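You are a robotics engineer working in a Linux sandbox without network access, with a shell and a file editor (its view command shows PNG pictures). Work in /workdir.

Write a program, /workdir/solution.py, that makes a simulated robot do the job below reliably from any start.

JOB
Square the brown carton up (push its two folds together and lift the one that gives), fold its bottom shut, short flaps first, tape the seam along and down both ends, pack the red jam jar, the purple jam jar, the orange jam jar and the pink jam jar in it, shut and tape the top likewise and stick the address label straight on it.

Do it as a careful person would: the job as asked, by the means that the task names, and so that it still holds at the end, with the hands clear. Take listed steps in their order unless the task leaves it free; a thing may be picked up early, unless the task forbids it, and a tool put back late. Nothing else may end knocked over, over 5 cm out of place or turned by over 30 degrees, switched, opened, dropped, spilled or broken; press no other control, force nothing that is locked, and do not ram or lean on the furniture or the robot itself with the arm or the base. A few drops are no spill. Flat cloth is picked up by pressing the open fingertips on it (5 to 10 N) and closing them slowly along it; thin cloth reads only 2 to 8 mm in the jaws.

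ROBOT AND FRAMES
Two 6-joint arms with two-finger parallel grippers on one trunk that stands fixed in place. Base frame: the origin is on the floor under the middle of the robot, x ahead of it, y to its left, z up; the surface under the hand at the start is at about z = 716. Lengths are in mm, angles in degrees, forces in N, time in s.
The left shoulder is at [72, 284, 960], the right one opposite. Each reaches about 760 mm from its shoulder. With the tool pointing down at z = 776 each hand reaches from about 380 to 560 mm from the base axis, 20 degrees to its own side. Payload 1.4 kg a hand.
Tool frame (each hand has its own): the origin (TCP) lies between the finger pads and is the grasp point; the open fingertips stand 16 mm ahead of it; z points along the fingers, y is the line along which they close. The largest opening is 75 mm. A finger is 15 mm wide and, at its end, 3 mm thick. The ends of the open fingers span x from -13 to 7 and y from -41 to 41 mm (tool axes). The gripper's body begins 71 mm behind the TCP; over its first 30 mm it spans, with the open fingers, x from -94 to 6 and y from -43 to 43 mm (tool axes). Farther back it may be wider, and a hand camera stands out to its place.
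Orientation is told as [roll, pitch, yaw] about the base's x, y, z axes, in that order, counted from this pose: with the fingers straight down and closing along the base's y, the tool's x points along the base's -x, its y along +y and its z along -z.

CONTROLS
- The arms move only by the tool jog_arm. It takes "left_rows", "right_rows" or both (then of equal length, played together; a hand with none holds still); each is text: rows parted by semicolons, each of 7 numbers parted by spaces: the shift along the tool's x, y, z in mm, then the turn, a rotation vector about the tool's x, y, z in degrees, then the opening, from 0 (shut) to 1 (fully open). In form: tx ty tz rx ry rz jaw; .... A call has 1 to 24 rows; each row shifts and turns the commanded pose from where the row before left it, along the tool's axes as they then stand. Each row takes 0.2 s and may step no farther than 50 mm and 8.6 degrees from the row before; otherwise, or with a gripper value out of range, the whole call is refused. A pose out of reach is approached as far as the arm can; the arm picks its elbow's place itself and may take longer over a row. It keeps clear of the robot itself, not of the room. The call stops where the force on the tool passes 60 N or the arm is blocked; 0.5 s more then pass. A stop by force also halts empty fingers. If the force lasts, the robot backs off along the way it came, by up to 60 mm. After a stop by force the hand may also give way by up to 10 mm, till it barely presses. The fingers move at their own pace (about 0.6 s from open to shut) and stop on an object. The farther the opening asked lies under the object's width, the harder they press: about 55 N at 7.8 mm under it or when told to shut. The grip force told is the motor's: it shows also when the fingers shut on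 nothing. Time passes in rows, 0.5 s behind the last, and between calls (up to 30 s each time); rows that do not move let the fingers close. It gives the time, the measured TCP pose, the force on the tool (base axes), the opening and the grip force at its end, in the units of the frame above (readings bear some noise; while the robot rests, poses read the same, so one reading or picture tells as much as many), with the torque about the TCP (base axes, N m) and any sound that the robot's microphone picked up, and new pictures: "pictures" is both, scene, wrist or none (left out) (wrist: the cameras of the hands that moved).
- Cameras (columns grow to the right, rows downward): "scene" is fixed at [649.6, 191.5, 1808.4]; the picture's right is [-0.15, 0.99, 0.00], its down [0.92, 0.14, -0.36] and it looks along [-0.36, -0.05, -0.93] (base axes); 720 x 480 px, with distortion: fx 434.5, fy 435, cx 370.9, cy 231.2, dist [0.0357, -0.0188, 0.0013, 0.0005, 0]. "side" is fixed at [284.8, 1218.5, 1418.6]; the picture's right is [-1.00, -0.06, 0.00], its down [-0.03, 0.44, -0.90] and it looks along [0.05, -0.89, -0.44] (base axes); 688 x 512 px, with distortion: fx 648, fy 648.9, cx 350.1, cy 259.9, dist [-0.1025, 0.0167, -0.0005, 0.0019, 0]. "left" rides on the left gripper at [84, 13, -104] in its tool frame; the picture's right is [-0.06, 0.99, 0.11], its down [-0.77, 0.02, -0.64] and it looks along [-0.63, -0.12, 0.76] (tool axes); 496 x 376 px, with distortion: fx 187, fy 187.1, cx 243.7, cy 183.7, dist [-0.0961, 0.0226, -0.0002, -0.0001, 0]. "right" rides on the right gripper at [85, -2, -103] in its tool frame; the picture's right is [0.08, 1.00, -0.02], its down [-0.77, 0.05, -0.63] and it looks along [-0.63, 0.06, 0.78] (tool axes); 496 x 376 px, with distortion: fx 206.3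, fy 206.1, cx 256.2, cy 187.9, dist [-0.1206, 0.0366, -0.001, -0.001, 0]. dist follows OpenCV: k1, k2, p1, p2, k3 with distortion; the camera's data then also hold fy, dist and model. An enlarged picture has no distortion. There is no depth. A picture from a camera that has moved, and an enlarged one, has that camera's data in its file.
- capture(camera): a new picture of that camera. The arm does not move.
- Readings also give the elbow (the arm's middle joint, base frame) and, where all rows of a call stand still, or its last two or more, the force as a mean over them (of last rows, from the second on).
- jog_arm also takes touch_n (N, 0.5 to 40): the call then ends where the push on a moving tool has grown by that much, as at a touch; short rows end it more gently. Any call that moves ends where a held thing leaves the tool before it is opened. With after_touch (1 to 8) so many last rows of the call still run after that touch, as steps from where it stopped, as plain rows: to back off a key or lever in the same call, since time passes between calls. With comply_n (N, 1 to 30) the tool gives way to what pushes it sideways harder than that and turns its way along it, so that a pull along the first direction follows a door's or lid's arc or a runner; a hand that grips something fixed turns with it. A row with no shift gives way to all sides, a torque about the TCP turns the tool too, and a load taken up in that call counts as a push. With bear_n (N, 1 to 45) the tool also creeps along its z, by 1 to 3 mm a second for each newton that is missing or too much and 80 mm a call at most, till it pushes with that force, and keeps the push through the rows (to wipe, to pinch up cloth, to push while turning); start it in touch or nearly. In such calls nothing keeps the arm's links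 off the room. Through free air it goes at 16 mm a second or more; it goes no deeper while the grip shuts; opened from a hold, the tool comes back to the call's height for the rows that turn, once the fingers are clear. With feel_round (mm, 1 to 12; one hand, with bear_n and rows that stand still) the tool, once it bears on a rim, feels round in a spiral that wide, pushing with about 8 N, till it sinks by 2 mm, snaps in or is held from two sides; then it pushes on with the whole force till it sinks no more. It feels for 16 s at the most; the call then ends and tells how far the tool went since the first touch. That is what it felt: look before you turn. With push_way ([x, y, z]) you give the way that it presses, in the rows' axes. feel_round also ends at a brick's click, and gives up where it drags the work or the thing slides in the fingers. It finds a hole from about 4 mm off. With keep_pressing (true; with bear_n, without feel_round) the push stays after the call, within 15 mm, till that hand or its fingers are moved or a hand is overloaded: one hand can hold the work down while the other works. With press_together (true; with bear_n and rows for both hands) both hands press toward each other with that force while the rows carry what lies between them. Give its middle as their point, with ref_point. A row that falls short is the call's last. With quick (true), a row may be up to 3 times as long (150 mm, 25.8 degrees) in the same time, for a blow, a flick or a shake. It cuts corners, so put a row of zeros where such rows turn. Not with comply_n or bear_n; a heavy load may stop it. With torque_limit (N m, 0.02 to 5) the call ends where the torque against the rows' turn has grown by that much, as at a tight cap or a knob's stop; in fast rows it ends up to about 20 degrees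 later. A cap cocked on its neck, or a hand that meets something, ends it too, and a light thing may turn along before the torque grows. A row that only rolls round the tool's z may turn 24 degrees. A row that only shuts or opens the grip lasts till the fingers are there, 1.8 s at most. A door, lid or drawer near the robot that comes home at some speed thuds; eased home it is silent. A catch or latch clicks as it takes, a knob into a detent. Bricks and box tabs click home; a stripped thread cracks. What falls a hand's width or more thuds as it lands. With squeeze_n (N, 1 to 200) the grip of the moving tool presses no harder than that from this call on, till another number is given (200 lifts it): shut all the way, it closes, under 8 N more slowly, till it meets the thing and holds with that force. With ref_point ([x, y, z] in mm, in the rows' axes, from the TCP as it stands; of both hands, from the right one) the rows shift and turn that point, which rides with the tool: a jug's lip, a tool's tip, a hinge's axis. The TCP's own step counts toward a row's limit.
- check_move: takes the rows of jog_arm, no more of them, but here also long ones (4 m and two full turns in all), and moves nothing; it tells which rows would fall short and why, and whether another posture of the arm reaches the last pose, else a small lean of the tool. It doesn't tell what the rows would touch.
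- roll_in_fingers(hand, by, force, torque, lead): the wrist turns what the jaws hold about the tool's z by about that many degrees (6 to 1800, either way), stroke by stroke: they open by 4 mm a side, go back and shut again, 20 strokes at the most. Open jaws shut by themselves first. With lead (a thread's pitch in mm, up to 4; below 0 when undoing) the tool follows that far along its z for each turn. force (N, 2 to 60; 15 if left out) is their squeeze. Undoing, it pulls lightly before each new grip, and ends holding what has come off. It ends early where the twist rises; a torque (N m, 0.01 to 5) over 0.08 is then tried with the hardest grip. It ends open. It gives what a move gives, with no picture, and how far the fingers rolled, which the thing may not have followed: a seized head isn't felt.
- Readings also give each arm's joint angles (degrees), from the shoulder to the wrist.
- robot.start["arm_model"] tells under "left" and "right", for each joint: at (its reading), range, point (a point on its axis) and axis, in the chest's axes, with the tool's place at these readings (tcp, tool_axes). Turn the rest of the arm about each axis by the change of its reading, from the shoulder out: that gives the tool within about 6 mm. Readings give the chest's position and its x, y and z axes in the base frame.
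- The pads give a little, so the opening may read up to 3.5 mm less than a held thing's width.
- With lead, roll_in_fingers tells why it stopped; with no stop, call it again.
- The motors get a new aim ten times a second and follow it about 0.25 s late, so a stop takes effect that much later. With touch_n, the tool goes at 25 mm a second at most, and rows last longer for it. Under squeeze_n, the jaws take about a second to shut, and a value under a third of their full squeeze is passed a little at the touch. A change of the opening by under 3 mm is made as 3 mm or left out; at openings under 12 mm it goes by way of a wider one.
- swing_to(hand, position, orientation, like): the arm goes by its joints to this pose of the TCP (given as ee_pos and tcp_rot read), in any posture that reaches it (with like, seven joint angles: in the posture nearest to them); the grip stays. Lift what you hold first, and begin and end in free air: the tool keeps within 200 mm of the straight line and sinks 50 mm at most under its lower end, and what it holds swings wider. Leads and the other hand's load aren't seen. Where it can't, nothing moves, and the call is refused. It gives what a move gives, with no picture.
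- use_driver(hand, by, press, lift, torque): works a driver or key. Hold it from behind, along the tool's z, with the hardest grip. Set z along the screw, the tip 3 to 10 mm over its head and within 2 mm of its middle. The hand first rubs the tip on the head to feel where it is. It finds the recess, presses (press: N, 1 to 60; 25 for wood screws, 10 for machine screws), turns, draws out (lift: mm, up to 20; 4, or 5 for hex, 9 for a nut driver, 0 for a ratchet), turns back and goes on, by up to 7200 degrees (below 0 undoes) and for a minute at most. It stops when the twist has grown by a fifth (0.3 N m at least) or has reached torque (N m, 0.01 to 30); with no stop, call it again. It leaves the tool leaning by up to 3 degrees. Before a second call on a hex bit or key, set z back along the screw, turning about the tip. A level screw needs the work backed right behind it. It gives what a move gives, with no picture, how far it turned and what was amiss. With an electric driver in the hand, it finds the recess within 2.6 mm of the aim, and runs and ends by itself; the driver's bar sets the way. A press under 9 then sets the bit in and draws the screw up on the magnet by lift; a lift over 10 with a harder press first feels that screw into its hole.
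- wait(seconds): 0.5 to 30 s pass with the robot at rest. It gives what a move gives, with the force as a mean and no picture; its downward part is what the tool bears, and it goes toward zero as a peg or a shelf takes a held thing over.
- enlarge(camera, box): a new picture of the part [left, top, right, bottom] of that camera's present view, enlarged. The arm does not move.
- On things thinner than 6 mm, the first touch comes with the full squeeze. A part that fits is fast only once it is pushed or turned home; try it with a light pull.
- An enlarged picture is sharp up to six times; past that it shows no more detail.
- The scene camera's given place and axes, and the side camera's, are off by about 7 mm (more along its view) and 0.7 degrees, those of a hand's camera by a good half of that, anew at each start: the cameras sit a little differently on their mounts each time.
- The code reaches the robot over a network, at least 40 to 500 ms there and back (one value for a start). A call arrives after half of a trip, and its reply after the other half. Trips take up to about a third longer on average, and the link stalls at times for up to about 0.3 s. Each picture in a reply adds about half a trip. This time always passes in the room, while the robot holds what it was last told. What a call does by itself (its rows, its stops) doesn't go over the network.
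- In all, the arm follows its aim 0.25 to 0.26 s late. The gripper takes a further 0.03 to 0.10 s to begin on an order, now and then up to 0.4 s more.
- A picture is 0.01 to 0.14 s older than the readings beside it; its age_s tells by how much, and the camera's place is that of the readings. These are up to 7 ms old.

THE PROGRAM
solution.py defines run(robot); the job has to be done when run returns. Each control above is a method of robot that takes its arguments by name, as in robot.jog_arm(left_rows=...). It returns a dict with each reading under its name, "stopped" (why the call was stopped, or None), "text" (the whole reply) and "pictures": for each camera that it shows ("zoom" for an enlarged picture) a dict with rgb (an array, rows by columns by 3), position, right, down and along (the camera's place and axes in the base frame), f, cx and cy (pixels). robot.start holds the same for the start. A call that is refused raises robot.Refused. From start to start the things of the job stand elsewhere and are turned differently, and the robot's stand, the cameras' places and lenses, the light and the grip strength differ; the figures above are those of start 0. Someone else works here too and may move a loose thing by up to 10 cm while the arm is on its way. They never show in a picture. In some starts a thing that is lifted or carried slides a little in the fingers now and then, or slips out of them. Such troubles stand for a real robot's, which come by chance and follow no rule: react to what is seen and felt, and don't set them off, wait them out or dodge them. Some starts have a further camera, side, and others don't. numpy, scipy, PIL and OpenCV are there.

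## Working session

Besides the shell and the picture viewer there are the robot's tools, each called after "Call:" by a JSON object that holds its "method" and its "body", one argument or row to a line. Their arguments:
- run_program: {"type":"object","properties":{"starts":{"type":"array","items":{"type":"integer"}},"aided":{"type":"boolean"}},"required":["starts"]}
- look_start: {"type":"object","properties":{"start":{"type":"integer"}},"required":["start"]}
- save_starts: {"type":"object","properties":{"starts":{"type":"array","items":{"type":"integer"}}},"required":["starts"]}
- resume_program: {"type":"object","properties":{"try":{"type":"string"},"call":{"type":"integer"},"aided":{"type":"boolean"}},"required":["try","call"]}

Start 0 reads:
clock: 0.0
left_ee_pos: [270.8, -29.9, 952.7]
left_tcp_rot: [-0.4, 0.0, -0.2]
left_ft_force: [-0.9, 0.4, -0.4]
left_wrist_torque: [0.01, -0.01, 0.01]
left_finger_gap: 75.1
left_finger_force: 0.0
left_joint angles: [52.2, 33.0, 0.0, 68.2, 78.5, 89.7, 52.1]
left_elbow: [159.8, 171.0, 1181.0]
right_ee_pos: [288.7, -341.3, 1015.0]
right_tcp_rot: [0.3, -0.1, 0.3]
right_ft_force: [0.5, 0.5, -0.9]
right_wrist_torque: [-0.01, -0.05, 0.01]
right_finger_gap: 75.1
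right_finger_force: 0.1
right_joint angles: [-8.7, 1.2, 0.0, 95.4, 83.3, 89.7, -9.0]
right_elbow: [84.9, -304.3, 1223.9]
chest position: [0.1, 0.1, 959.9]
chest axes: [[1.0, -0.0004, 0.0], [0.0004, 1.0, 0.0], [0.0, 0.0, 1.0]]
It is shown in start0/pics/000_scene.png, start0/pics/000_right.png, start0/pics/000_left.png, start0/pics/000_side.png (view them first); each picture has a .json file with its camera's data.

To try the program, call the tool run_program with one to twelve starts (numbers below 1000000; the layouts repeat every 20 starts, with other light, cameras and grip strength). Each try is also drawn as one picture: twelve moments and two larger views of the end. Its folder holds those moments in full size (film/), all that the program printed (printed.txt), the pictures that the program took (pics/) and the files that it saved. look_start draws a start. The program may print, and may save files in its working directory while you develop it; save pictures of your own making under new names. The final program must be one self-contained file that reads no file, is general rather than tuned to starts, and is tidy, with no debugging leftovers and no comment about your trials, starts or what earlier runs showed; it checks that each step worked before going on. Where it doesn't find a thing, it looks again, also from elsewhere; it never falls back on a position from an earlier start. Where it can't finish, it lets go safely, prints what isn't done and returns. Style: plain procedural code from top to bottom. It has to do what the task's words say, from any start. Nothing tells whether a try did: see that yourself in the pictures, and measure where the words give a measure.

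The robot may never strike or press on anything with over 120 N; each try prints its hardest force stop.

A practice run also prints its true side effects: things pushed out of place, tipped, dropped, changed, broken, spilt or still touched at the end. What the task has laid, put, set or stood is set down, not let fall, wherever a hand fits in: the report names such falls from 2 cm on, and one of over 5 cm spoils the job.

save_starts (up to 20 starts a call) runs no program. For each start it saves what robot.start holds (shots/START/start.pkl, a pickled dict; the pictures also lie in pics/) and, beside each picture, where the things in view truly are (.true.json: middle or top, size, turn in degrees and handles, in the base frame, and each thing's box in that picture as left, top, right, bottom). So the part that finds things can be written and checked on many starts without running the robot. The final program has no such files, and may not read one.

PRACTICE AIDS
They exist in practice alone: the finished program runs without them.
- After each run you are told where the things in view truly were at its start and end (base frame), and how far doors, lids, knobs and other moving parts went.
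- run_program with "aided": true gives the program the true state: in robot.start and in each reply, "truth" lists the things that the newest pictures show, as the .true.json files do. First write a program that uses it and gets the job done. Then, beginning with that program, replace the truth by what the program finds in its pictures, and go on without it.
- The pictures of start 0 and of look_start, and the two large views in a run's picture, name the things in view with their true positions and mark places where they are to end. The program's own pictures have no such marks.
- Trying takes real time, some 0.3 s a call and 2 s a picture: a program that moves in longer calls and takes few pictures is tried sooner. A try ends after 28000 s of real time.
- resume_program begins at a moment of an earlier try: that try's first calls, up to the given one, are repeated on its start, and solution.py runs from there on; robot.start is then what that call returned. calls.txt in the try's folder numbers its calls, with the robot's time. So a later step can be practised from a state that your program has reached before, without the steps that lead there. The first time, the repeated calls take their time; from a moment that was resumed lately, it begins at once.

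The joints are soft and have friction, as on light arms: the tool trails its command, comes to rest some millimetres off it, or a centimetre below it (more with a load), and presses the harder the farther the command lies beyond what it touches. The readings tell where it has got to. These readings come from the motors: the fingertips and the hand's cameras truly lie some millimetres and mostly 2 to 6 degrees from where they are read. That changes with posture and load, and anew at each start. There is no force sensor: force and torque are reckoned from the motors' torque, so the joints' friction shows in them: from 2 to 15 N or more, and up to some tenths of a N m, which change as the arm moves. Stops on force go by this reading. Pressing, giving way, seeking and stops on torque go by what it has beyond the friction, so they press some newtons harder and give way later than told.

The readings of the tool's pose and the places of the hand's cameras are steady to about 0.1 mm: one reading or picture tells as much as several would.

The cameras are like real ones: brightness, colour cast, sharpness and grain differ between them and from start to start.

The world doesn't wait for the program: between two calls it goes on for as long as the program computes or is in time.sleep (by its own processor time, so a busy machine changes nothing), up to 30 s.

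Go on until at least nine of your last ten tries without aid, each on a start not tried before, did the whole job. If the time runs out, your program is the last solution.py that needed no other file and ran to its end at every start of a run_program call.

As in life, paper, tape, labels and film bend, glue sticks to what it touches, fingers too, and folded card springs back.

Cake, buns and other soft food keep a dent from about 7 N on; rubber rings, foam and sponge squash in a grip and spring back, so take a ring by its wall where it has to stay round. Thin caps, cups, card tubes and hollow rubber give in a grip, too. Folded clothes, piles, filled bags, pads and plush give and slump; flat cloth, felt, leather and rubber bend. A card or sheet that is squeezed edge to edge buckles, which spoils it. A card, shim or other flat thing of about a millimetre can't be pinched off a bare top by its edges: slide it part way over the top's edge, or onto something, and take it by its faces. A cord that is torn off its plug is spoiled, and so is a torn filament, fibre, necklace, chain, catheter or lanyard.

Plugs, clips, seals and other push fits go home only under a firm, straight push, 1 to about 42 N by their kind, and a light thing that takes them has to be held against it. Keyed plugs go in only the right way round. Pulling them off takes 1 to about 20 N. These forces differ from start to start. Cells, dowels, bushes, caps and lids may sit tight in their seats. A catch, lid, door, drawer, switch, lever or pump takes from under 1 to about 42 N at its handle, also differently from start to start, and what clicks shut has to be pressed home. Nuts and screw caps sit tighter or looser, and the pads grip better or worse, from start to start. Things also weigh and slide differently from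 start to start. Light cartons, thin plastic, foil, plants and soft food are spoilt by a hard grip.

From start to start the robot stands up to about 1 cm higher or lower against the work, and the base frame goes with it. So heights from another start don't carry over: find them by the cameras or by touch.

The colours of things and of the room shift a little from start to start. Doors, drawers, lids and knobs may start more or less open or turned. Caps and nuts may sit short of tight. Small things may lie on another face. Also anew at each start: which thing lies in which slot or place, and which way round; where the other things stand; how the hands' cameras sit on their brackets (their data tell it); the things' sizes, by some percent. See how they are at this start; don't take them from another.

```bash
cd /workdir; ls -laR . | head -50; cat start0/pics/*.json | head -150; nproc; free -g; python3 -V
```

```text
.:
total 16
drwxr-xr-x  4 agent agent 4096 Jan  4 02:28 .
drwxr-xr-x 22 root  root  4096 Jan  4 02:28 ..
drwxr-xr-x  2 agent agent 4096 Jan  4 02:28 pics
drwxr-xr-x  3 agent agent 4096 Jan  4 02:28 start0

./pics:
total 8
drwxr-xr-x 2 agent agent 4096 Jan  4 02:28 .
drwxr-xr-x 4 agent agent 4096 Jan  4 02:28 ..

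./start0:
total 12
drwxr-xr-x 3 agent agent 4096 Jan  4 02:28 .
drwxr-xr-x 4 agent agent 4096 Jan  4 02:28 ..
drwxr-xr-x 2 agent agent 4096 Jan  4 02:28 pics

./start0/pics:
total 1608
drwxr-xr-x 2 agent agent   4096 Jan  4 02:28 .
drwxr-xr-x 3 agent agent   4096 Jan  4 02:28 ..
-rw-r--r-- 1 agent agent    275 Jan  1  1970 000_left.json
-rw-r--r-- 1 agent agent 303734 Jan  1  1970 000_left.png
-rw-r--r-- 1 agent agent    274 Jan  1  1970 000_right.json
-rw-r--r-- 1 agent agent 263678 Jan  1  1970 000_right.png
-rw-r--r-- 1 agent agent    274 Jan  1  1970 000_scene.json
-rw-r--r-- 1 agent agent 481091 Jan  1  1970 000_scene.png
-rw-r--r-- 1 agent agent    274 Jan  1  1970 000_side.json
-rw-r--r-- 1 agent agent 563145 Jan  1  1970 000_side.png
{"position": [186.3, -16.7, 1056.4], "right": [0.06, 0.9915, -0.1155], "down": [0.7707, 0.0275, 0.6367], "along": [0.6344, -0.1272, -0.7624], "f": 187.0, "cx": 243.7, "cy": 183.7, "fy": 187.1, "dist": [-0.0961, 0.0226, -0.0002, -0.0001, 0], "model": "radial", "age_s": 0.041}{"position": [202.9, -344.6, 1119.0], "right": [-0.0886, 0.9958, 0.0198], "down": [0.7713, 0.0561, 0.6341], "along": [0.6303, 0.0715, -0.773], "f": 206.3, "cx": 256.2, "cy": 187.9, "fy": 206.1, "dist": [-0.1206, 0.0366, -0.001, -0.001, 0], "model": "radial", "age_s": 0.035}{"position": [649.6, 191.5, 1808.4], "right": [-0.1471, 0.9891, 0.0], "down": [0.9214, 0.1371, -0.3637], "along": [-0.3597, -0.0535, -0.9315], "f": 434.5, "cx": 370.9, "cy": 231.2, "fy": 435.0, "dist": [0.0357, -0.0188, 0.0013, 0.0005, 0], "model": "radial", "age_s": 0.044}{"position": [284.8, 1218.5, 1418.6], "right": [-0.9982, -0.06, 0.0], "down": [-0.0266, 0.443, -0.8961], "along": [0.0538, -0.8945, -0.4438], "f": 648.0, "cx": 350.1, "cy": 259.9, "fy": 648.9, "dist": [-0.1025, 0.0167, -0.0005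, 0.0019, 0], "model": "radial", "age_s": 0.102}2
               total        used        free      shared  buff/cache   available
Mem:               3           0           3           0           0           3
Swap:              0           0           0
Python 3.13.15
```

View /workdir/start0/pics/000_scene.png

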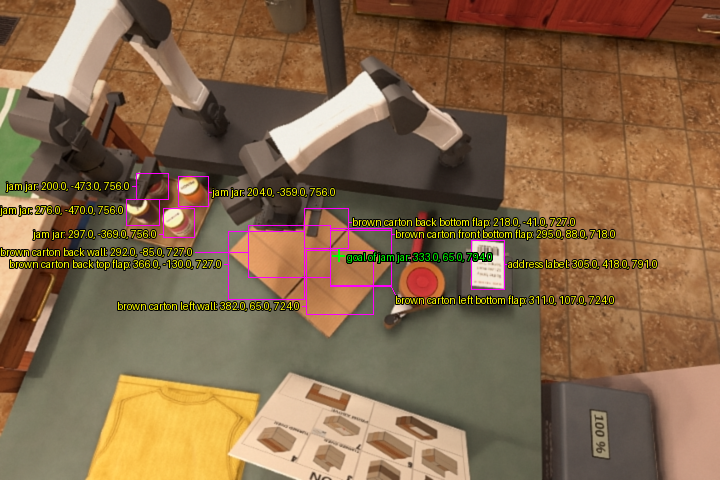

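View /workdir/start0/pics/000_side.png

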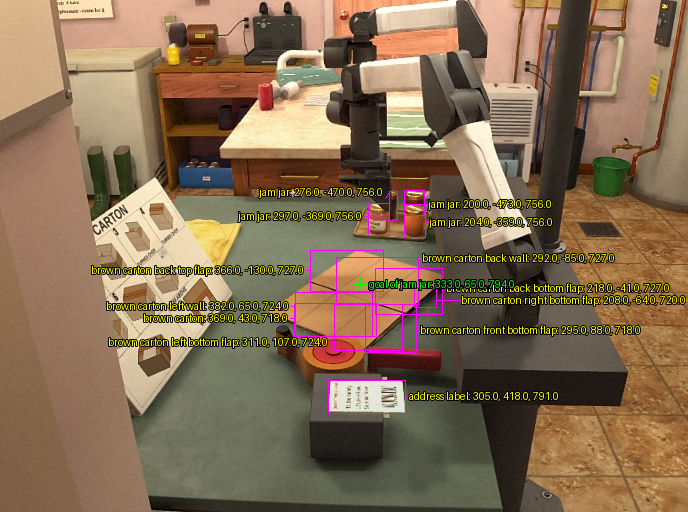

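View /workdir/start0/pics/000_left.png

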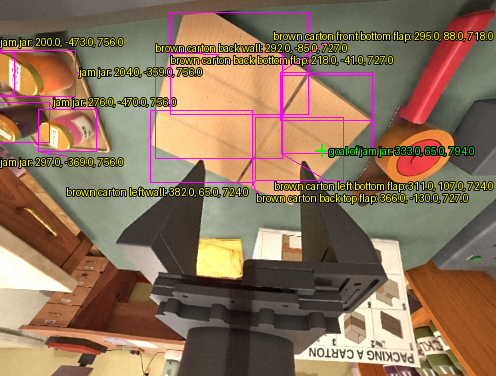

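View /workdir/start0/pics/000_right.png

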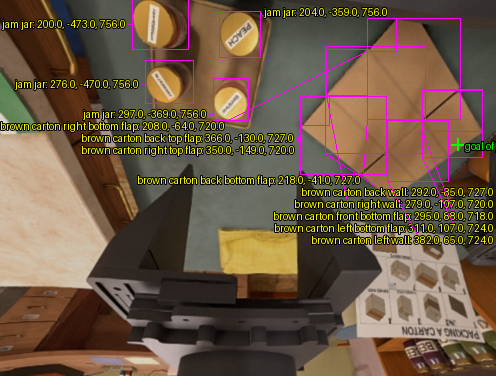

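Call:
{"method": "save_starts", "body": {
  "starts": [0,1,2,3,4,5,6,7,8,9,10,11,12,13,14,15,16,17,18,19]
}}

```text
shots/0: start.pkl, pics/000_scene.true.json, pics/000_right.true.json, pics/000_left.true.json, pics/000_side.true.json
shots/1: start.pkl, pics/000_scene.true.json, pics/000_right.true.json, pics/000_left.true.json, pics/000_side.true.json
shots/2: start.pkl, pics/000_scene.true.json, pics/000_right.true.json, pics/000_left.true.json, pics/000_side.true.json
shots/3: start.pkl, pics/000_scene.true.json, pics/000_right.true.json, pics/000_left.true.json, pics/000_side.true.json
shots/4: start.pkl, pics/000_scene.true.json, pics/000_right.true.json, pics/000_left.true.json, pics/000_side.true.json
shots/5: start.pkl, pics/000_scene.true.json, pics/000_right.true.json, pics/000_left.true.json, pics/000_side.true.json
shots/6: start.pkl, pics/000_scene.true.json, pics/000_right.true.json, pics/000_left.true.json, pics/000_side.true.json
shots/7: start.pkl, pics/000_scene.true.json, pics/000_right.true.json, pics/000_left.true.json, pics/000_side.true.json
shots/8: start.pkl, pics/000_scene.true.json, pics/000_right.true.json, pics/000_left.true.json, pics/000_side.true.json
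shots/9: start.pkl, pics/000_scene.true.json, pics/000_right.true.json, pics/000_left.true.json, pics/000_side.true.json
shots/10: start.pkl, pics/000_scene.true.json, pics/000_right.true.json, pics/000_left.true.json, pics/000_side.true.json
shots/11: start.pkl, pics/000_scene.true.json, pics/000_right.true.json, pics/000_left.true.json, pics/000_side.true.json
shots/12: start.pkl, pics/000_scene.true.json, pics/000_right.true.json, pics/000_left.true.json, pics/000_side.true.json
shots/13: start.pkl, pics/000_scene.true.json, pics/000_right.true.json, pics/000_left.true.json, pics/000_side.true.json
shots/14: start.pkl, pics/000_scene.true.json, pics/000_right.true.json, pics/000_left.true.json, pics/000_side.true.json
shots/15: start.pkl, pics/000_scene.true.json, pics/000_right.true.json, pics/000_left.true.json, pics/000_side.true.json
shots/16: start.pkl, pics/000_scene.true.json, pics/000_right.true.json, pics/000_left.true.json, pics/000_side.true.json
shots/17: start.pkl, pics/000_scene.true.json, pics/000_right.true.json, pics/000_left.true.json, pics/000_side.true.json
shots/18: start.pkl, pics/000_scene.true.json, pics/000_right.true.json, pics/000_left.true.json, pics/000_side.true.json
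shots/19: start.pkl, pics/000_scene.true.json, pics/000_right.true.json, pics/000_left.true.json, pics/000_side.true.json
```

```bash
cd /workdir; ls shots/0 shots/0/pics; cat shots/0/pics/000_scene.true.json; echo; python3 -c "
import pickle
d=pickle.load(open('shots/0/start.pkl','rb'))
for k,v in d.items():
    if k=='pictures':
        for c,p in v.items(): print(c,{a:(b.shape if a=='rgb' else b) for a,b in p.items()})
    else: print(k,':',v)
"
```

```text
shots/0:
pics
start.pkl

shots/0/pics:
000_left.json
000_left.png
000_left.true.json
000_right.json
000_right.png
000_right.true.json
000_scene.json
000_scene.png
000_scene.true.json
000_side.json
000_side.png
000_side.true.json
{"time_s": 0.0, "things": [{"name": "brown carton", "centre": [369.0, 43.0, 718.0], "size": [200.0, 96.0, 4.0], "yaw": -121.0, "tilt": 0, "foot_top_z": [716.0, 719.0]}, {"name": "jam jar", "centre": [200.0, -473.0, 756.0], "size": [55.0, 55.0, 71.0], "yaw": 165.0, "tilt": 0, "foot_top_z": [720.0, 792.0], "box": [136, 173, 168, 199]}, {"name": "brown carton inside", "top": [333.0, 65.0, 794.0], "size": [188.0, 138.0], "yaw": -121.0}, {"name": "jam jar", "centre": [276.0, -470.0, 756.0], "size": [55.0, 55.0, 71.0], "yaw": 31.0, "tilt": 0, "foot_top_z": [720.0, 792.0], "box": [126, 199, 159, 225]}, {"name": "jam jar", "centre": [204.0, -359.0, 756.0], "size": [55.0, 55.0, 71.0], "yaw": -46.0, "tilt": 0, "foot_top_z": [720.0, 792.0], "box": [178, 176, 208, 206]}, {"name": "jam jar", "centre": [297.0, -369.0, 756.0], "size": [55.0, 55.0, 71.0], "yaw": 140.0, "tilt": 0, "foot_top_z": [720.0, 792.0], "box": [163, 208, 194, 237]}, {"name": "address label", "centre": [305.0, 418.0, 791.0], "size": [76.0, 114.0, 0.0], "yaw": -88.0, "tilt": 0, "foot_top_z": [790.0, 792.0], "box": [471, 240, 504, 289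]}, {"name": "brown carton back bottom flap", "centre": [218.0, -41.0, 727.0], "handles": [[176.0, -53.0, 727.0]], "moves": "turns", "axis": [-0.51, -0.86, 0.0], "pivot": [251.0, -60.0, 727.0], "now": 0.0, "shut_open": [90.0, 0.0], "box": [304, 208, 348, 248]}, {"name": "brown carton back wall", "centre": [292.0, -85.0, 727.0], "moves": "turns", "axis": [-0.86, 0.51, 0.0], "pivot": [240.0, -171.0, 725.0], "now": 178.0, "shut_open": [90.0, 0.0], "box": [248, 225, 330, 277]}, {"name": "brown carton right bottom flap", "centre": [208.0, -64.0, 720.0], "handles": [[195.0, -29.0, 719.0]], "moves": "turns", "axis": [0.51, 0.86, -0.03], "pivot": [241.0, -84.0, 720.0], "now": -0.0, "shut_open": [90.0, 0.0]}, {"name": "brown carton right wall", "centre": [279.0, -107.0, 720.0], "moves": "turns", "axis": [-0.86, 0.51, 0.0], "pivot": [318.0, -42.0, 719.0], "now": 2.0, "shut_open": [90.0, 0.0]}, {"name": "brown carton front bottom flap", "centre": [295.0, 88.0, 718.0], "handles": [[286.0, 131.0, 718.0]], "moves": "turns", "axis": [0.51, 0.86, 0.0], "pivot": [328.0, 68.0, 718.0], "now": 0.0, "shut_open": [90.0, 0.0], "box": [330, 228, 391, 285]}, {"name": "brown carton left bottom flap", "centre": [311.0, 107.0, 724.0], "handles": [[273.0, 102.0, 725.0]], "moves": "turns", "axis": [-0.51, -0.86, 0.03], "pivot": [344.0, 88.0, 724.0], "now": 0.0, "shut_open": [90.0, 0.0], "box": [330, 230, 391, 286]}, {"name": "brown carton left wall", "centre": [382.0, 65.0, 724.0], "moves": "turns", "axis": [-0.86, 0.51, 0.0], "pivot": [343.0, 1.0, 725.0], "now": 2.0, "shut_open": [90.0, 0.0], "box": [306, 250, 373, 314]}, {"name": "brown carton back top flap", "centre": [366.0, -130.0, 727.0], "handles": [[391.0, -145.0, 727.0]], "moves": "turns", "axis": [0.51, 0.86, 0.0], "pivot": [333.0, -110.0,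 727.0], "now": 0.0, "shut_open": [90.0, 0.0], "box": [228, 231, 304, 299]}, {"name": "brown carton right top flap", "centre": [350.0, -149.0, 720.0], "handles": [[375.0, -164.0, 720.0]], "moves": "turns", "axis": [-0.51, -0.86, 0.03], "pivot": [317.0, -130.0, 720.0], "now": -0.0, "shut_open": [90.0, 0.0]}]}
stopped : None
text : clock: 0.0
left_ee_pos: [270.8, -29.9, 952.7]
left_tcp_rot: [-0.4, 0.0, -0.2]
left_ft_force: [-0.9, 0.4, -0.4]
left_wrist_torque: [0.01, -0.01, 0.01]
left_finger_gap: 75.1
left_finger_force: 0.0
left_joint angles: [52.2, 33.0, 0.0, 68.2, 78.5, 89.7, 52.1]
left_elbow: [159.8, 171.0, 1181.0]
right_ee_pos: [288.7, -341.3, 1015.0]
right_tcp_rot: [0.3, -0.1, 0.3]
right_ft_force: [0.5, 0.5, -0.9]
right_wrist_torque: [-0.01, -0.05, 0.01]
right_finger_gap: 75.1
right_finger_force: 0.1
right_joint angles: [-8.7, 1.2, 0.0, 95.4, 83.3, 89.7, -9.0]
right_elbow: [84.9, -304.3, 1223.9]
chest position: [0.1, 0.1, 959.9]
chest axes: [[1.0, -0.0004, 0.0], [0.0004, 1.0, 0.0], [0.0, 0.0, 1.0]]
clock : 0.0
left_ee_pos : [270.8, -29.9, 952.7]
left_tcp_rot : [-0.4, 0.0, -0.2]
left_ft_force : [-0.9, 0.4, -0.4]
left_wrist_torque : [0.01, -0.01, 0.01]
left_finger_gap : 75.1
left_finger_force : 0.0
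left_joint angles : [52.2, 33.0, 0.0, 68.2, 78.5, 89.7, 52.1]
left_elbow : [159.8, 171.0, 1181.0]
right_ee_pos : [288.7, -341.3, 1015.0]
right_tcp_rot : [0.3, -0.1, 0.3]
right_ft_force : [0.5, 0.5, -0.9]
right_wrist_torque : [-0.01, -0.05, 0.01]
right_finger_gap : 75.1
right_finger_force : 0.1
right_joint angles : [-8.7, 1.2, 0.0, 95.4, 83.3, 89.7, -9.0]
right_elbow : [84.9, -304.3, 1223.9]
chest position : [0.1, 0.1, 959.9]
chest axes : [[1.0, -0.0004, 0.0], [0.0004, 1.0, 0.0], [0.0, 0.0, 1.0]]
scene {'position': array([ 649.6,  191.5, 1808.4]), 'right': array([-0.1471,  0.9891,  0.    ]), 'down': array([ 0.9214,  0.1371, -0.3637]), 'along': array([-0.3597, -0.0535, -0.9315]), 'f': 434.5, 'cx': 370.9, 'cy': 231.2, 'fy': 435.0, 'dist': array([ 0.0357, -0.0188,  0.0013,  0.0005,  0.    ]), 'model': 'radial', 'age_s': 0.044, 'rgb': (480, 720, 3)}
right {'position': array([ 202.9, -344.6, 1119. ]), 'right': array([-0.0886,  0.9958,  0.0198]), 'down': array([0.7713, 0.0561, 0.6341]), 'along': array([ 0.6303,  0.0715, -0.773 ]), 'f': 206.3, 'cx': 256.2, 'cy': 187.9, 'fy': 206.1, 'dist': array([-0.1206,  0.0366, -0.001 , -0.001 ,  0.    ]), 'model': 'radial', 'age_s': 0.035, 'rgb': (376, 496, 3)}
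left {'position': array([ 186.3,  -16.7, 1056.4]), 'right': array([ 0.06  ,  0.9915, -0.1155]), 'down': array([0.7707, 0.0275, 0.6367]), 'along': array([ 0.6344, -0.1272, -0.7624]), 'f': 187.0, 'cx': 243.7, 'cy': 183.7, 'fy': 187.1, 'dist': array([-0.0961,  0.0226, -0.0002, -0.0001,  0.    ]), 'model': 'radial', 'age_s': 0.041, 'rgb': (376, 496, 3)}
side {'position': array([ 284.8, 1218.5, 1418.6]), 'right': array([-0.9982, -0.06  ,  0.    ]), 'down': array([-0.0266,  0.443 , -0.8961]), 'along': array([ 0.0538, -0.8945, -0.4438]), 'f': 648.0, 'cx': 350.1, 'cy': 259.9, 'fy': 648.9, 'dist': array([-0.1025,  0.0167, -0.0005,  0.0019,  0.    ]), 'model': 'radial', 'age_s': 0.102, 'rgb': (512, 688, 3)}
arm_model : {'left': {'at': [52.23, 32.98, 0.0, 68.17, 78.53, 89.69, 52.06], 'range': [[-148.0, 173.0], [-88.0, 118.0], [0.0, 0.0], [2.0, 175.0], [-88.0, 88.0], [2.0, 178.0], [-118.0, 118.0]], 'point': [[60.0, 300.0, -40.9], [72.2, 284.2, 0.0], [72.2, 284.2, 0.0], [160.3, 170.6, 221.4], [314.6, -28.6, 232.9], [339.1, -60.1, 159.1], [314.9, -29.2, 123.6]], 'axis': [[0.0, 0.0, -1.0], [0.7904, 0.6125, 0.0], [0.0, 0.0, 0.0], [0.7904, 0.6125, 0.0], [0.7904, 0.6125, 0.0], [0.6125, -0.7904, 0.0055], [0.0009, 0.0076, 1.0]], 'slides': [False, False, False, False, False, False, False], 'tcp': [270.7, -30.0, -7.4], 'tool_axes': [[-1.0, 0.0029, 0.0008], [0.0029, 1.0, -0.0076], [-0.0009, -0.0076, -1.0]]}, 'right': {'at': [-8.69, 1.16, 0.0, 95.41, 83.33, 89.73, -8.96], 'range': [[-148.0, 173.0], [-88.0, 118.0], [0.0, 0.0], [2.0, 175.0], [-88.0, 88.0], [2.0, 178.0], [-118.0, 118.0]], 'point': [[60.0, -300.0, -40.9], [79.8, -303.0, 0.0], [79.8, -303.0, 0.0], [85.1, -303.8, 263.9], [332.4, -341.6, 295.5], [371.6, -347.6, 221.6], [332.6, -341.5, 186.2]], 'axis': [[0.0, 0.0, 1.0], [0.1511, 0.9885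, 0.0], [0.0, 0.0, 0.0], [0.1511, 0.9885, 0.0], [0.1511, 0.9885, 0.0], [-0.9885, 0.1511, -0.0017], [0.0024, 0.0044, -1.0]], 'slides': [False, False, False, False, False, False, False], 'tcp': [289.0, -341.1, 55.1], 'tool_axes': [[-1.0, -0.0048, -0.0024], [-0.0048, 1.0, 0.0044], [0.0024, 0.0044, -1.0]]}}
```

```bash
cd /workdir; mkdir -p dev out; cat > dev/mont.py <<'E'
import pickle,numpy as np,cv2,sys
from PIL import Image
ims=[]
for s in range(20):
    d=pickle.load(open(f'shots/{s}/start.pkl','rb'))
    p=d['pictures']
    print(s,{c:(v['rgb'].shape[:2],round(v['f'])) for c,v in p.items()}, p['scene']['position'], d['left_ee_pos'], d['right_ee_pos'])
    ims.append(cv2.resize(p['scene']['rgb'],(720,480)))
for k in range(4):
    a=ims[k*6:k*6+6]
    while len(a)<6:a.append(np.zeros_like(a[0]))
    Image.fromarray(np.vstack([np.hstack(a[i:i+2]) for i in (0,2,4)])).save(f'out/m{k}.png')
E
python3 dev/mont.py
python3 - <<'E'
import json
for s in range(20):
    T={}
    for c in ('scene','side','left','right'):
        try: t=json.load(open(f'/workdir/shots/{s}/pics/000_{c}.true.json'))['things']
        except: continue
        for x in t:
            T[(x['name'],str(x.get('centre')))]=x
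    print(s)
    for (n,_),x in T.items():
        if 'flap' in n or 'wall' in n: continue
        print('   ',n,x.get('centre',x.get('top')),x['size'],x['yaw'],x.get('foot_top_z'))
E
```

```text
0 {'scene': ((480, 720), 434), 'right': ((376, 496), 206), 'left': ((376, 496), 187), 'side': ((512, 688), 648)} [ 649.6  191.5 1808.4] [270.8, -29.9, 952.7] [288.7, -341.3, 1015.0]
1 {'scene': ((480, 720), 561), 'right': ((376, 496), 169), 'left': ((376, 496), 173), 'side': ((512, 688), 627)} [ 163.3 -282.2 2168.3] [312.2, 360.9, 948.1] [358.3, -333.5, 951.6]
2 {'scene': ((480, 720), 476), 'right': ((376, 496), 206), 'left': ((376, 496), 208), 'side': ((512, 688), 654)} [  90.1  105.3 1852.7] [274.8, 446.8, 954.2] [249.4, -482.4, 955.0]
3 {'scene': ((480, 720), 563), 'right': ((376, 496), 162), 'left': ((376, 496), 216), 'side': ((512, 688), 654)} [ 130.   436.3 2124.6] [271.8, -12.5, 959.4] [322.4, -402.8, 1010.3]
4 {'scene': ((480, 720), 565), 'right': ((376, 496), 197), 'left': ((376, 496), 200), 'side': ((512, 688), 635)} [ 114.    34.  1848.2] [307.6, 376.4, 965.3] [302.2, -253.2, 965.5]
5 {'scene': ((480, 720), 440), 'right': ((376, 496), 194), 'left': ((376, 496), 187), 'side': ((512, 688), 642)} [ 568.6 -133.7 1893.2] [255.3, 473.2, 991.6] [336.3, -512.9, 956.7]
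6 {'scene': ((480, 720), 480), 'right': ((376, 496), 245), 'left': ((376, 496), 194), 'side': ((512, 688), 648)} [ 651.5  -21.2 1909.8] [268.6, 45.2, 999.7] [237.8, -493.6, 1012.5]
7 {'scene': ((480, 720), 522), 'right': ((376, 496), 170), 'left': ((376, 496), 213), 'side': ((512, 688), 668)} [ 262.8 -110.2 1867. ] [314.5, 353.7, 955.3] [164.8, -538.2, 1007.5]
8 {'scene': ((480, 720), 567), 'right': ((376, 496), 200), 'left': ((376, 496), 179), 'side': ((512, 688), 642)} [ 133.5  -60.8 1893. ] [295.6, 412.0, 982.2] [266.5, -582.5, 956.5]
9 {'scene': ((480, 720), 413), 'right': ((376, 496), 195), 'left': ((376, 496), 173), 'side': ((512, 688), 565)} [ 617.5 -179.2 1878.5] [315.9, 110.0, 941.4] [238.4, -492.7, 974.3]
10 {'scene': ((480, 720), 471), 'right': ((376, 496), 201), 'left': ((376, 496), 280), 'side': ((512, 688), 661)} [ 641.9  215.1 1882.6] [298.8, 149.4, 1003.0] [308.4, -125.1, 953.4]
11 {'scene': ((480, 720), 492), 'right': ((376, 496), 208), 'left': ((376, 496), 170), 'side': ((512, 688), 642)} [ 471.7   55.7 1839.5] [273.0, -6.4, 957.5] [322.5, -372.4, 956.7]
12 {'scene': ((480, 720), 533), 'right': ((376, 496), 196), 'left': ((376, 496), 214), 'side': ((512, 688), 674)} [ 212.6  153.  1807.1] [403.0, 369.7, 935.3] [333.8, -450.6, 940.5]
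13 {'scene': ((480, 720), 582), 'right': ((376, 496), 168), 'left': ((376, 496), 187), 'side': ((512, 688), 654)} [  19.9  103.6 1800.1] [317.5, 94.9, 944.4] [353.4, -275.7, 945.0]
14 {'scene': ((480, 720), 388), 'right': ((376, 496), 161), 'left': ((376, 496), 218), 'side': ((512, 688), 618)} [ 383.8 -135.3 1922.1] [304.9, 386.3, 987.1] [236.1, -605.7, 945.4]
15 {'scene': ((480, 720), 466), 'right': ((376, 496), 180), 'left': ((376, 496), 176), 'side': ((512, 688), 642)} [ 611.  -138.8 1938.9] [365.2, 473.4, 947.6] [282.1, -572.5, 947.8]
16 {'scene': ((480, 720), 530), 'right': ((376, 496), 192), 'left': ((376, 496), 180), 'side': ((512, 688), 622)} [ 340.   -44.2 1899.7] [387.4, 422.2, 945.0] [194.3, -526.1, 992.8]
17 {'scene': ((480, 720), 381), 'right': ((376, 496), 196), 'left': ((376, 496), 211), 'side': ((512, 688), 642)} [ 283.8 -385.1 1870.9] [309.0, 370.4, 959.5] [216.4, -614.6, 960.1]
18 {'scene': ((480, 720), 670), 'right': ((376, 496), 213), 'left': ((376, 496), 184), 'side': ((512, 688), 642)} [  63.4 -306.1 2142. ] [323.5, 86.0, 944.2] [240.4, -484.7, 1011.7]
19 {'scene': ((480, 720), 398), 'right': ((376, 496), 218), 'left': ((376, 496), 180), 'side': ((512, 688), 579)} [ 196.7 -212.6 1849.4] [355.4, 170.1, 951.8] [263.4, -458.0, 1013.8]
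0
    brown carton [369.0, 43.0, 718.0] [200.0, 96.0, 4.0] -121.0 [716.0, 719.0]
    jam jar [200.0, -473.0, 756.0] [55.0, 55.0, 71.0] 165.0 [720.0, 792.0]
    brown carton inside [333.0, 65.0, 794.0] [188.0, 138.0] -121.0 None
    jam jar [276.0, -470.0, 756.0] [55.0, 55.0, 71.0] 31.0 [720.0, 792.0]
    jam jar [204.0, -359.0, 756.0] [55.0, 55.0, 71.0] -46.0 [720.0, 792.0]
    jam jar [297.0, -369.0, 756.0] [55.0, 55.0, 71.0] 140.0 [720.0, 792.0]
    address label [305.0, 418.0, 791.0] [76.0, 114.0, 0.0] -88.0 [790.0, 792.0]
1
    brown carton [471.0, -79.0, 725.0] [200.0, 96.0, 4.0] -97.0 [724.0, 727.0]
    jam jar [461.0, -507.0, 761.0] [49.0, 49.0, 64.0] -11.0 [729.0, 793.0]
    brown carton inside [430.0, -74.0, 802.0] [188.0, 138.0] -97.0 None
    jam jar [385.0, -395.0, 761.0] [49.0, 49.0, 64.0] -39.0 [729.0, 793.0]
    jam jar [359.0, -484.0, 761.0] [49.0, 49.0, 64.0] 137.0 [729.0, 793.0]
    jam jar [467.0, -445.0, 761.0] [49.0, 49.0, 64.0] 53.0 [729.0, 793.0]
    address label [544.0, 339.0, 799.0] [76.0, 114.0, 0.0] -69.0 [798.0, 799.0]
    jar tray [420.0, -450.0, 730.0] [183.0, 183.0, 12.0] -25.0 [724.0, 736.0]
    label feeder [568.0, 348.0, 761.0] [120.0, 118.0, 75.0] -69.0 [724.0, 799.0]
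    red tape gun [478.0, 178.0, 753.0] [307.0, 125.0, 58.0] -3.0 [724.0, 782.0]
2
    jam jar [361.0, -297.0, 760.0] [56.0, 56.0, 73.0] 146.0 [723.0, 796.0]
    brown carton inside [461.0, 131.0, 797.0] [188.0, 138.0] -116.0 None
    jam jar [409.0, -232.0, 760.0] [56.0, 56.0, 73.0] 15.0 [723.0, 796.0]
    jam jar [455.0, -356.0, 760.0] [56.0, 56.0, 73.0] -19.0 [723.0, 796.0]
    jam jar [480.0, -281.0, 760.0] [56.0, 56.0, 73.0] 119.0 [723.0, 796.0]
    address label [549.0, 507.0, 793.0] [76.0, 114.0, 0.0] -115.0 [793.0, 794.0]Traceback (most recent call last):
  File "<stdin>", line 12, in <module>
KeyError: 'size'
```

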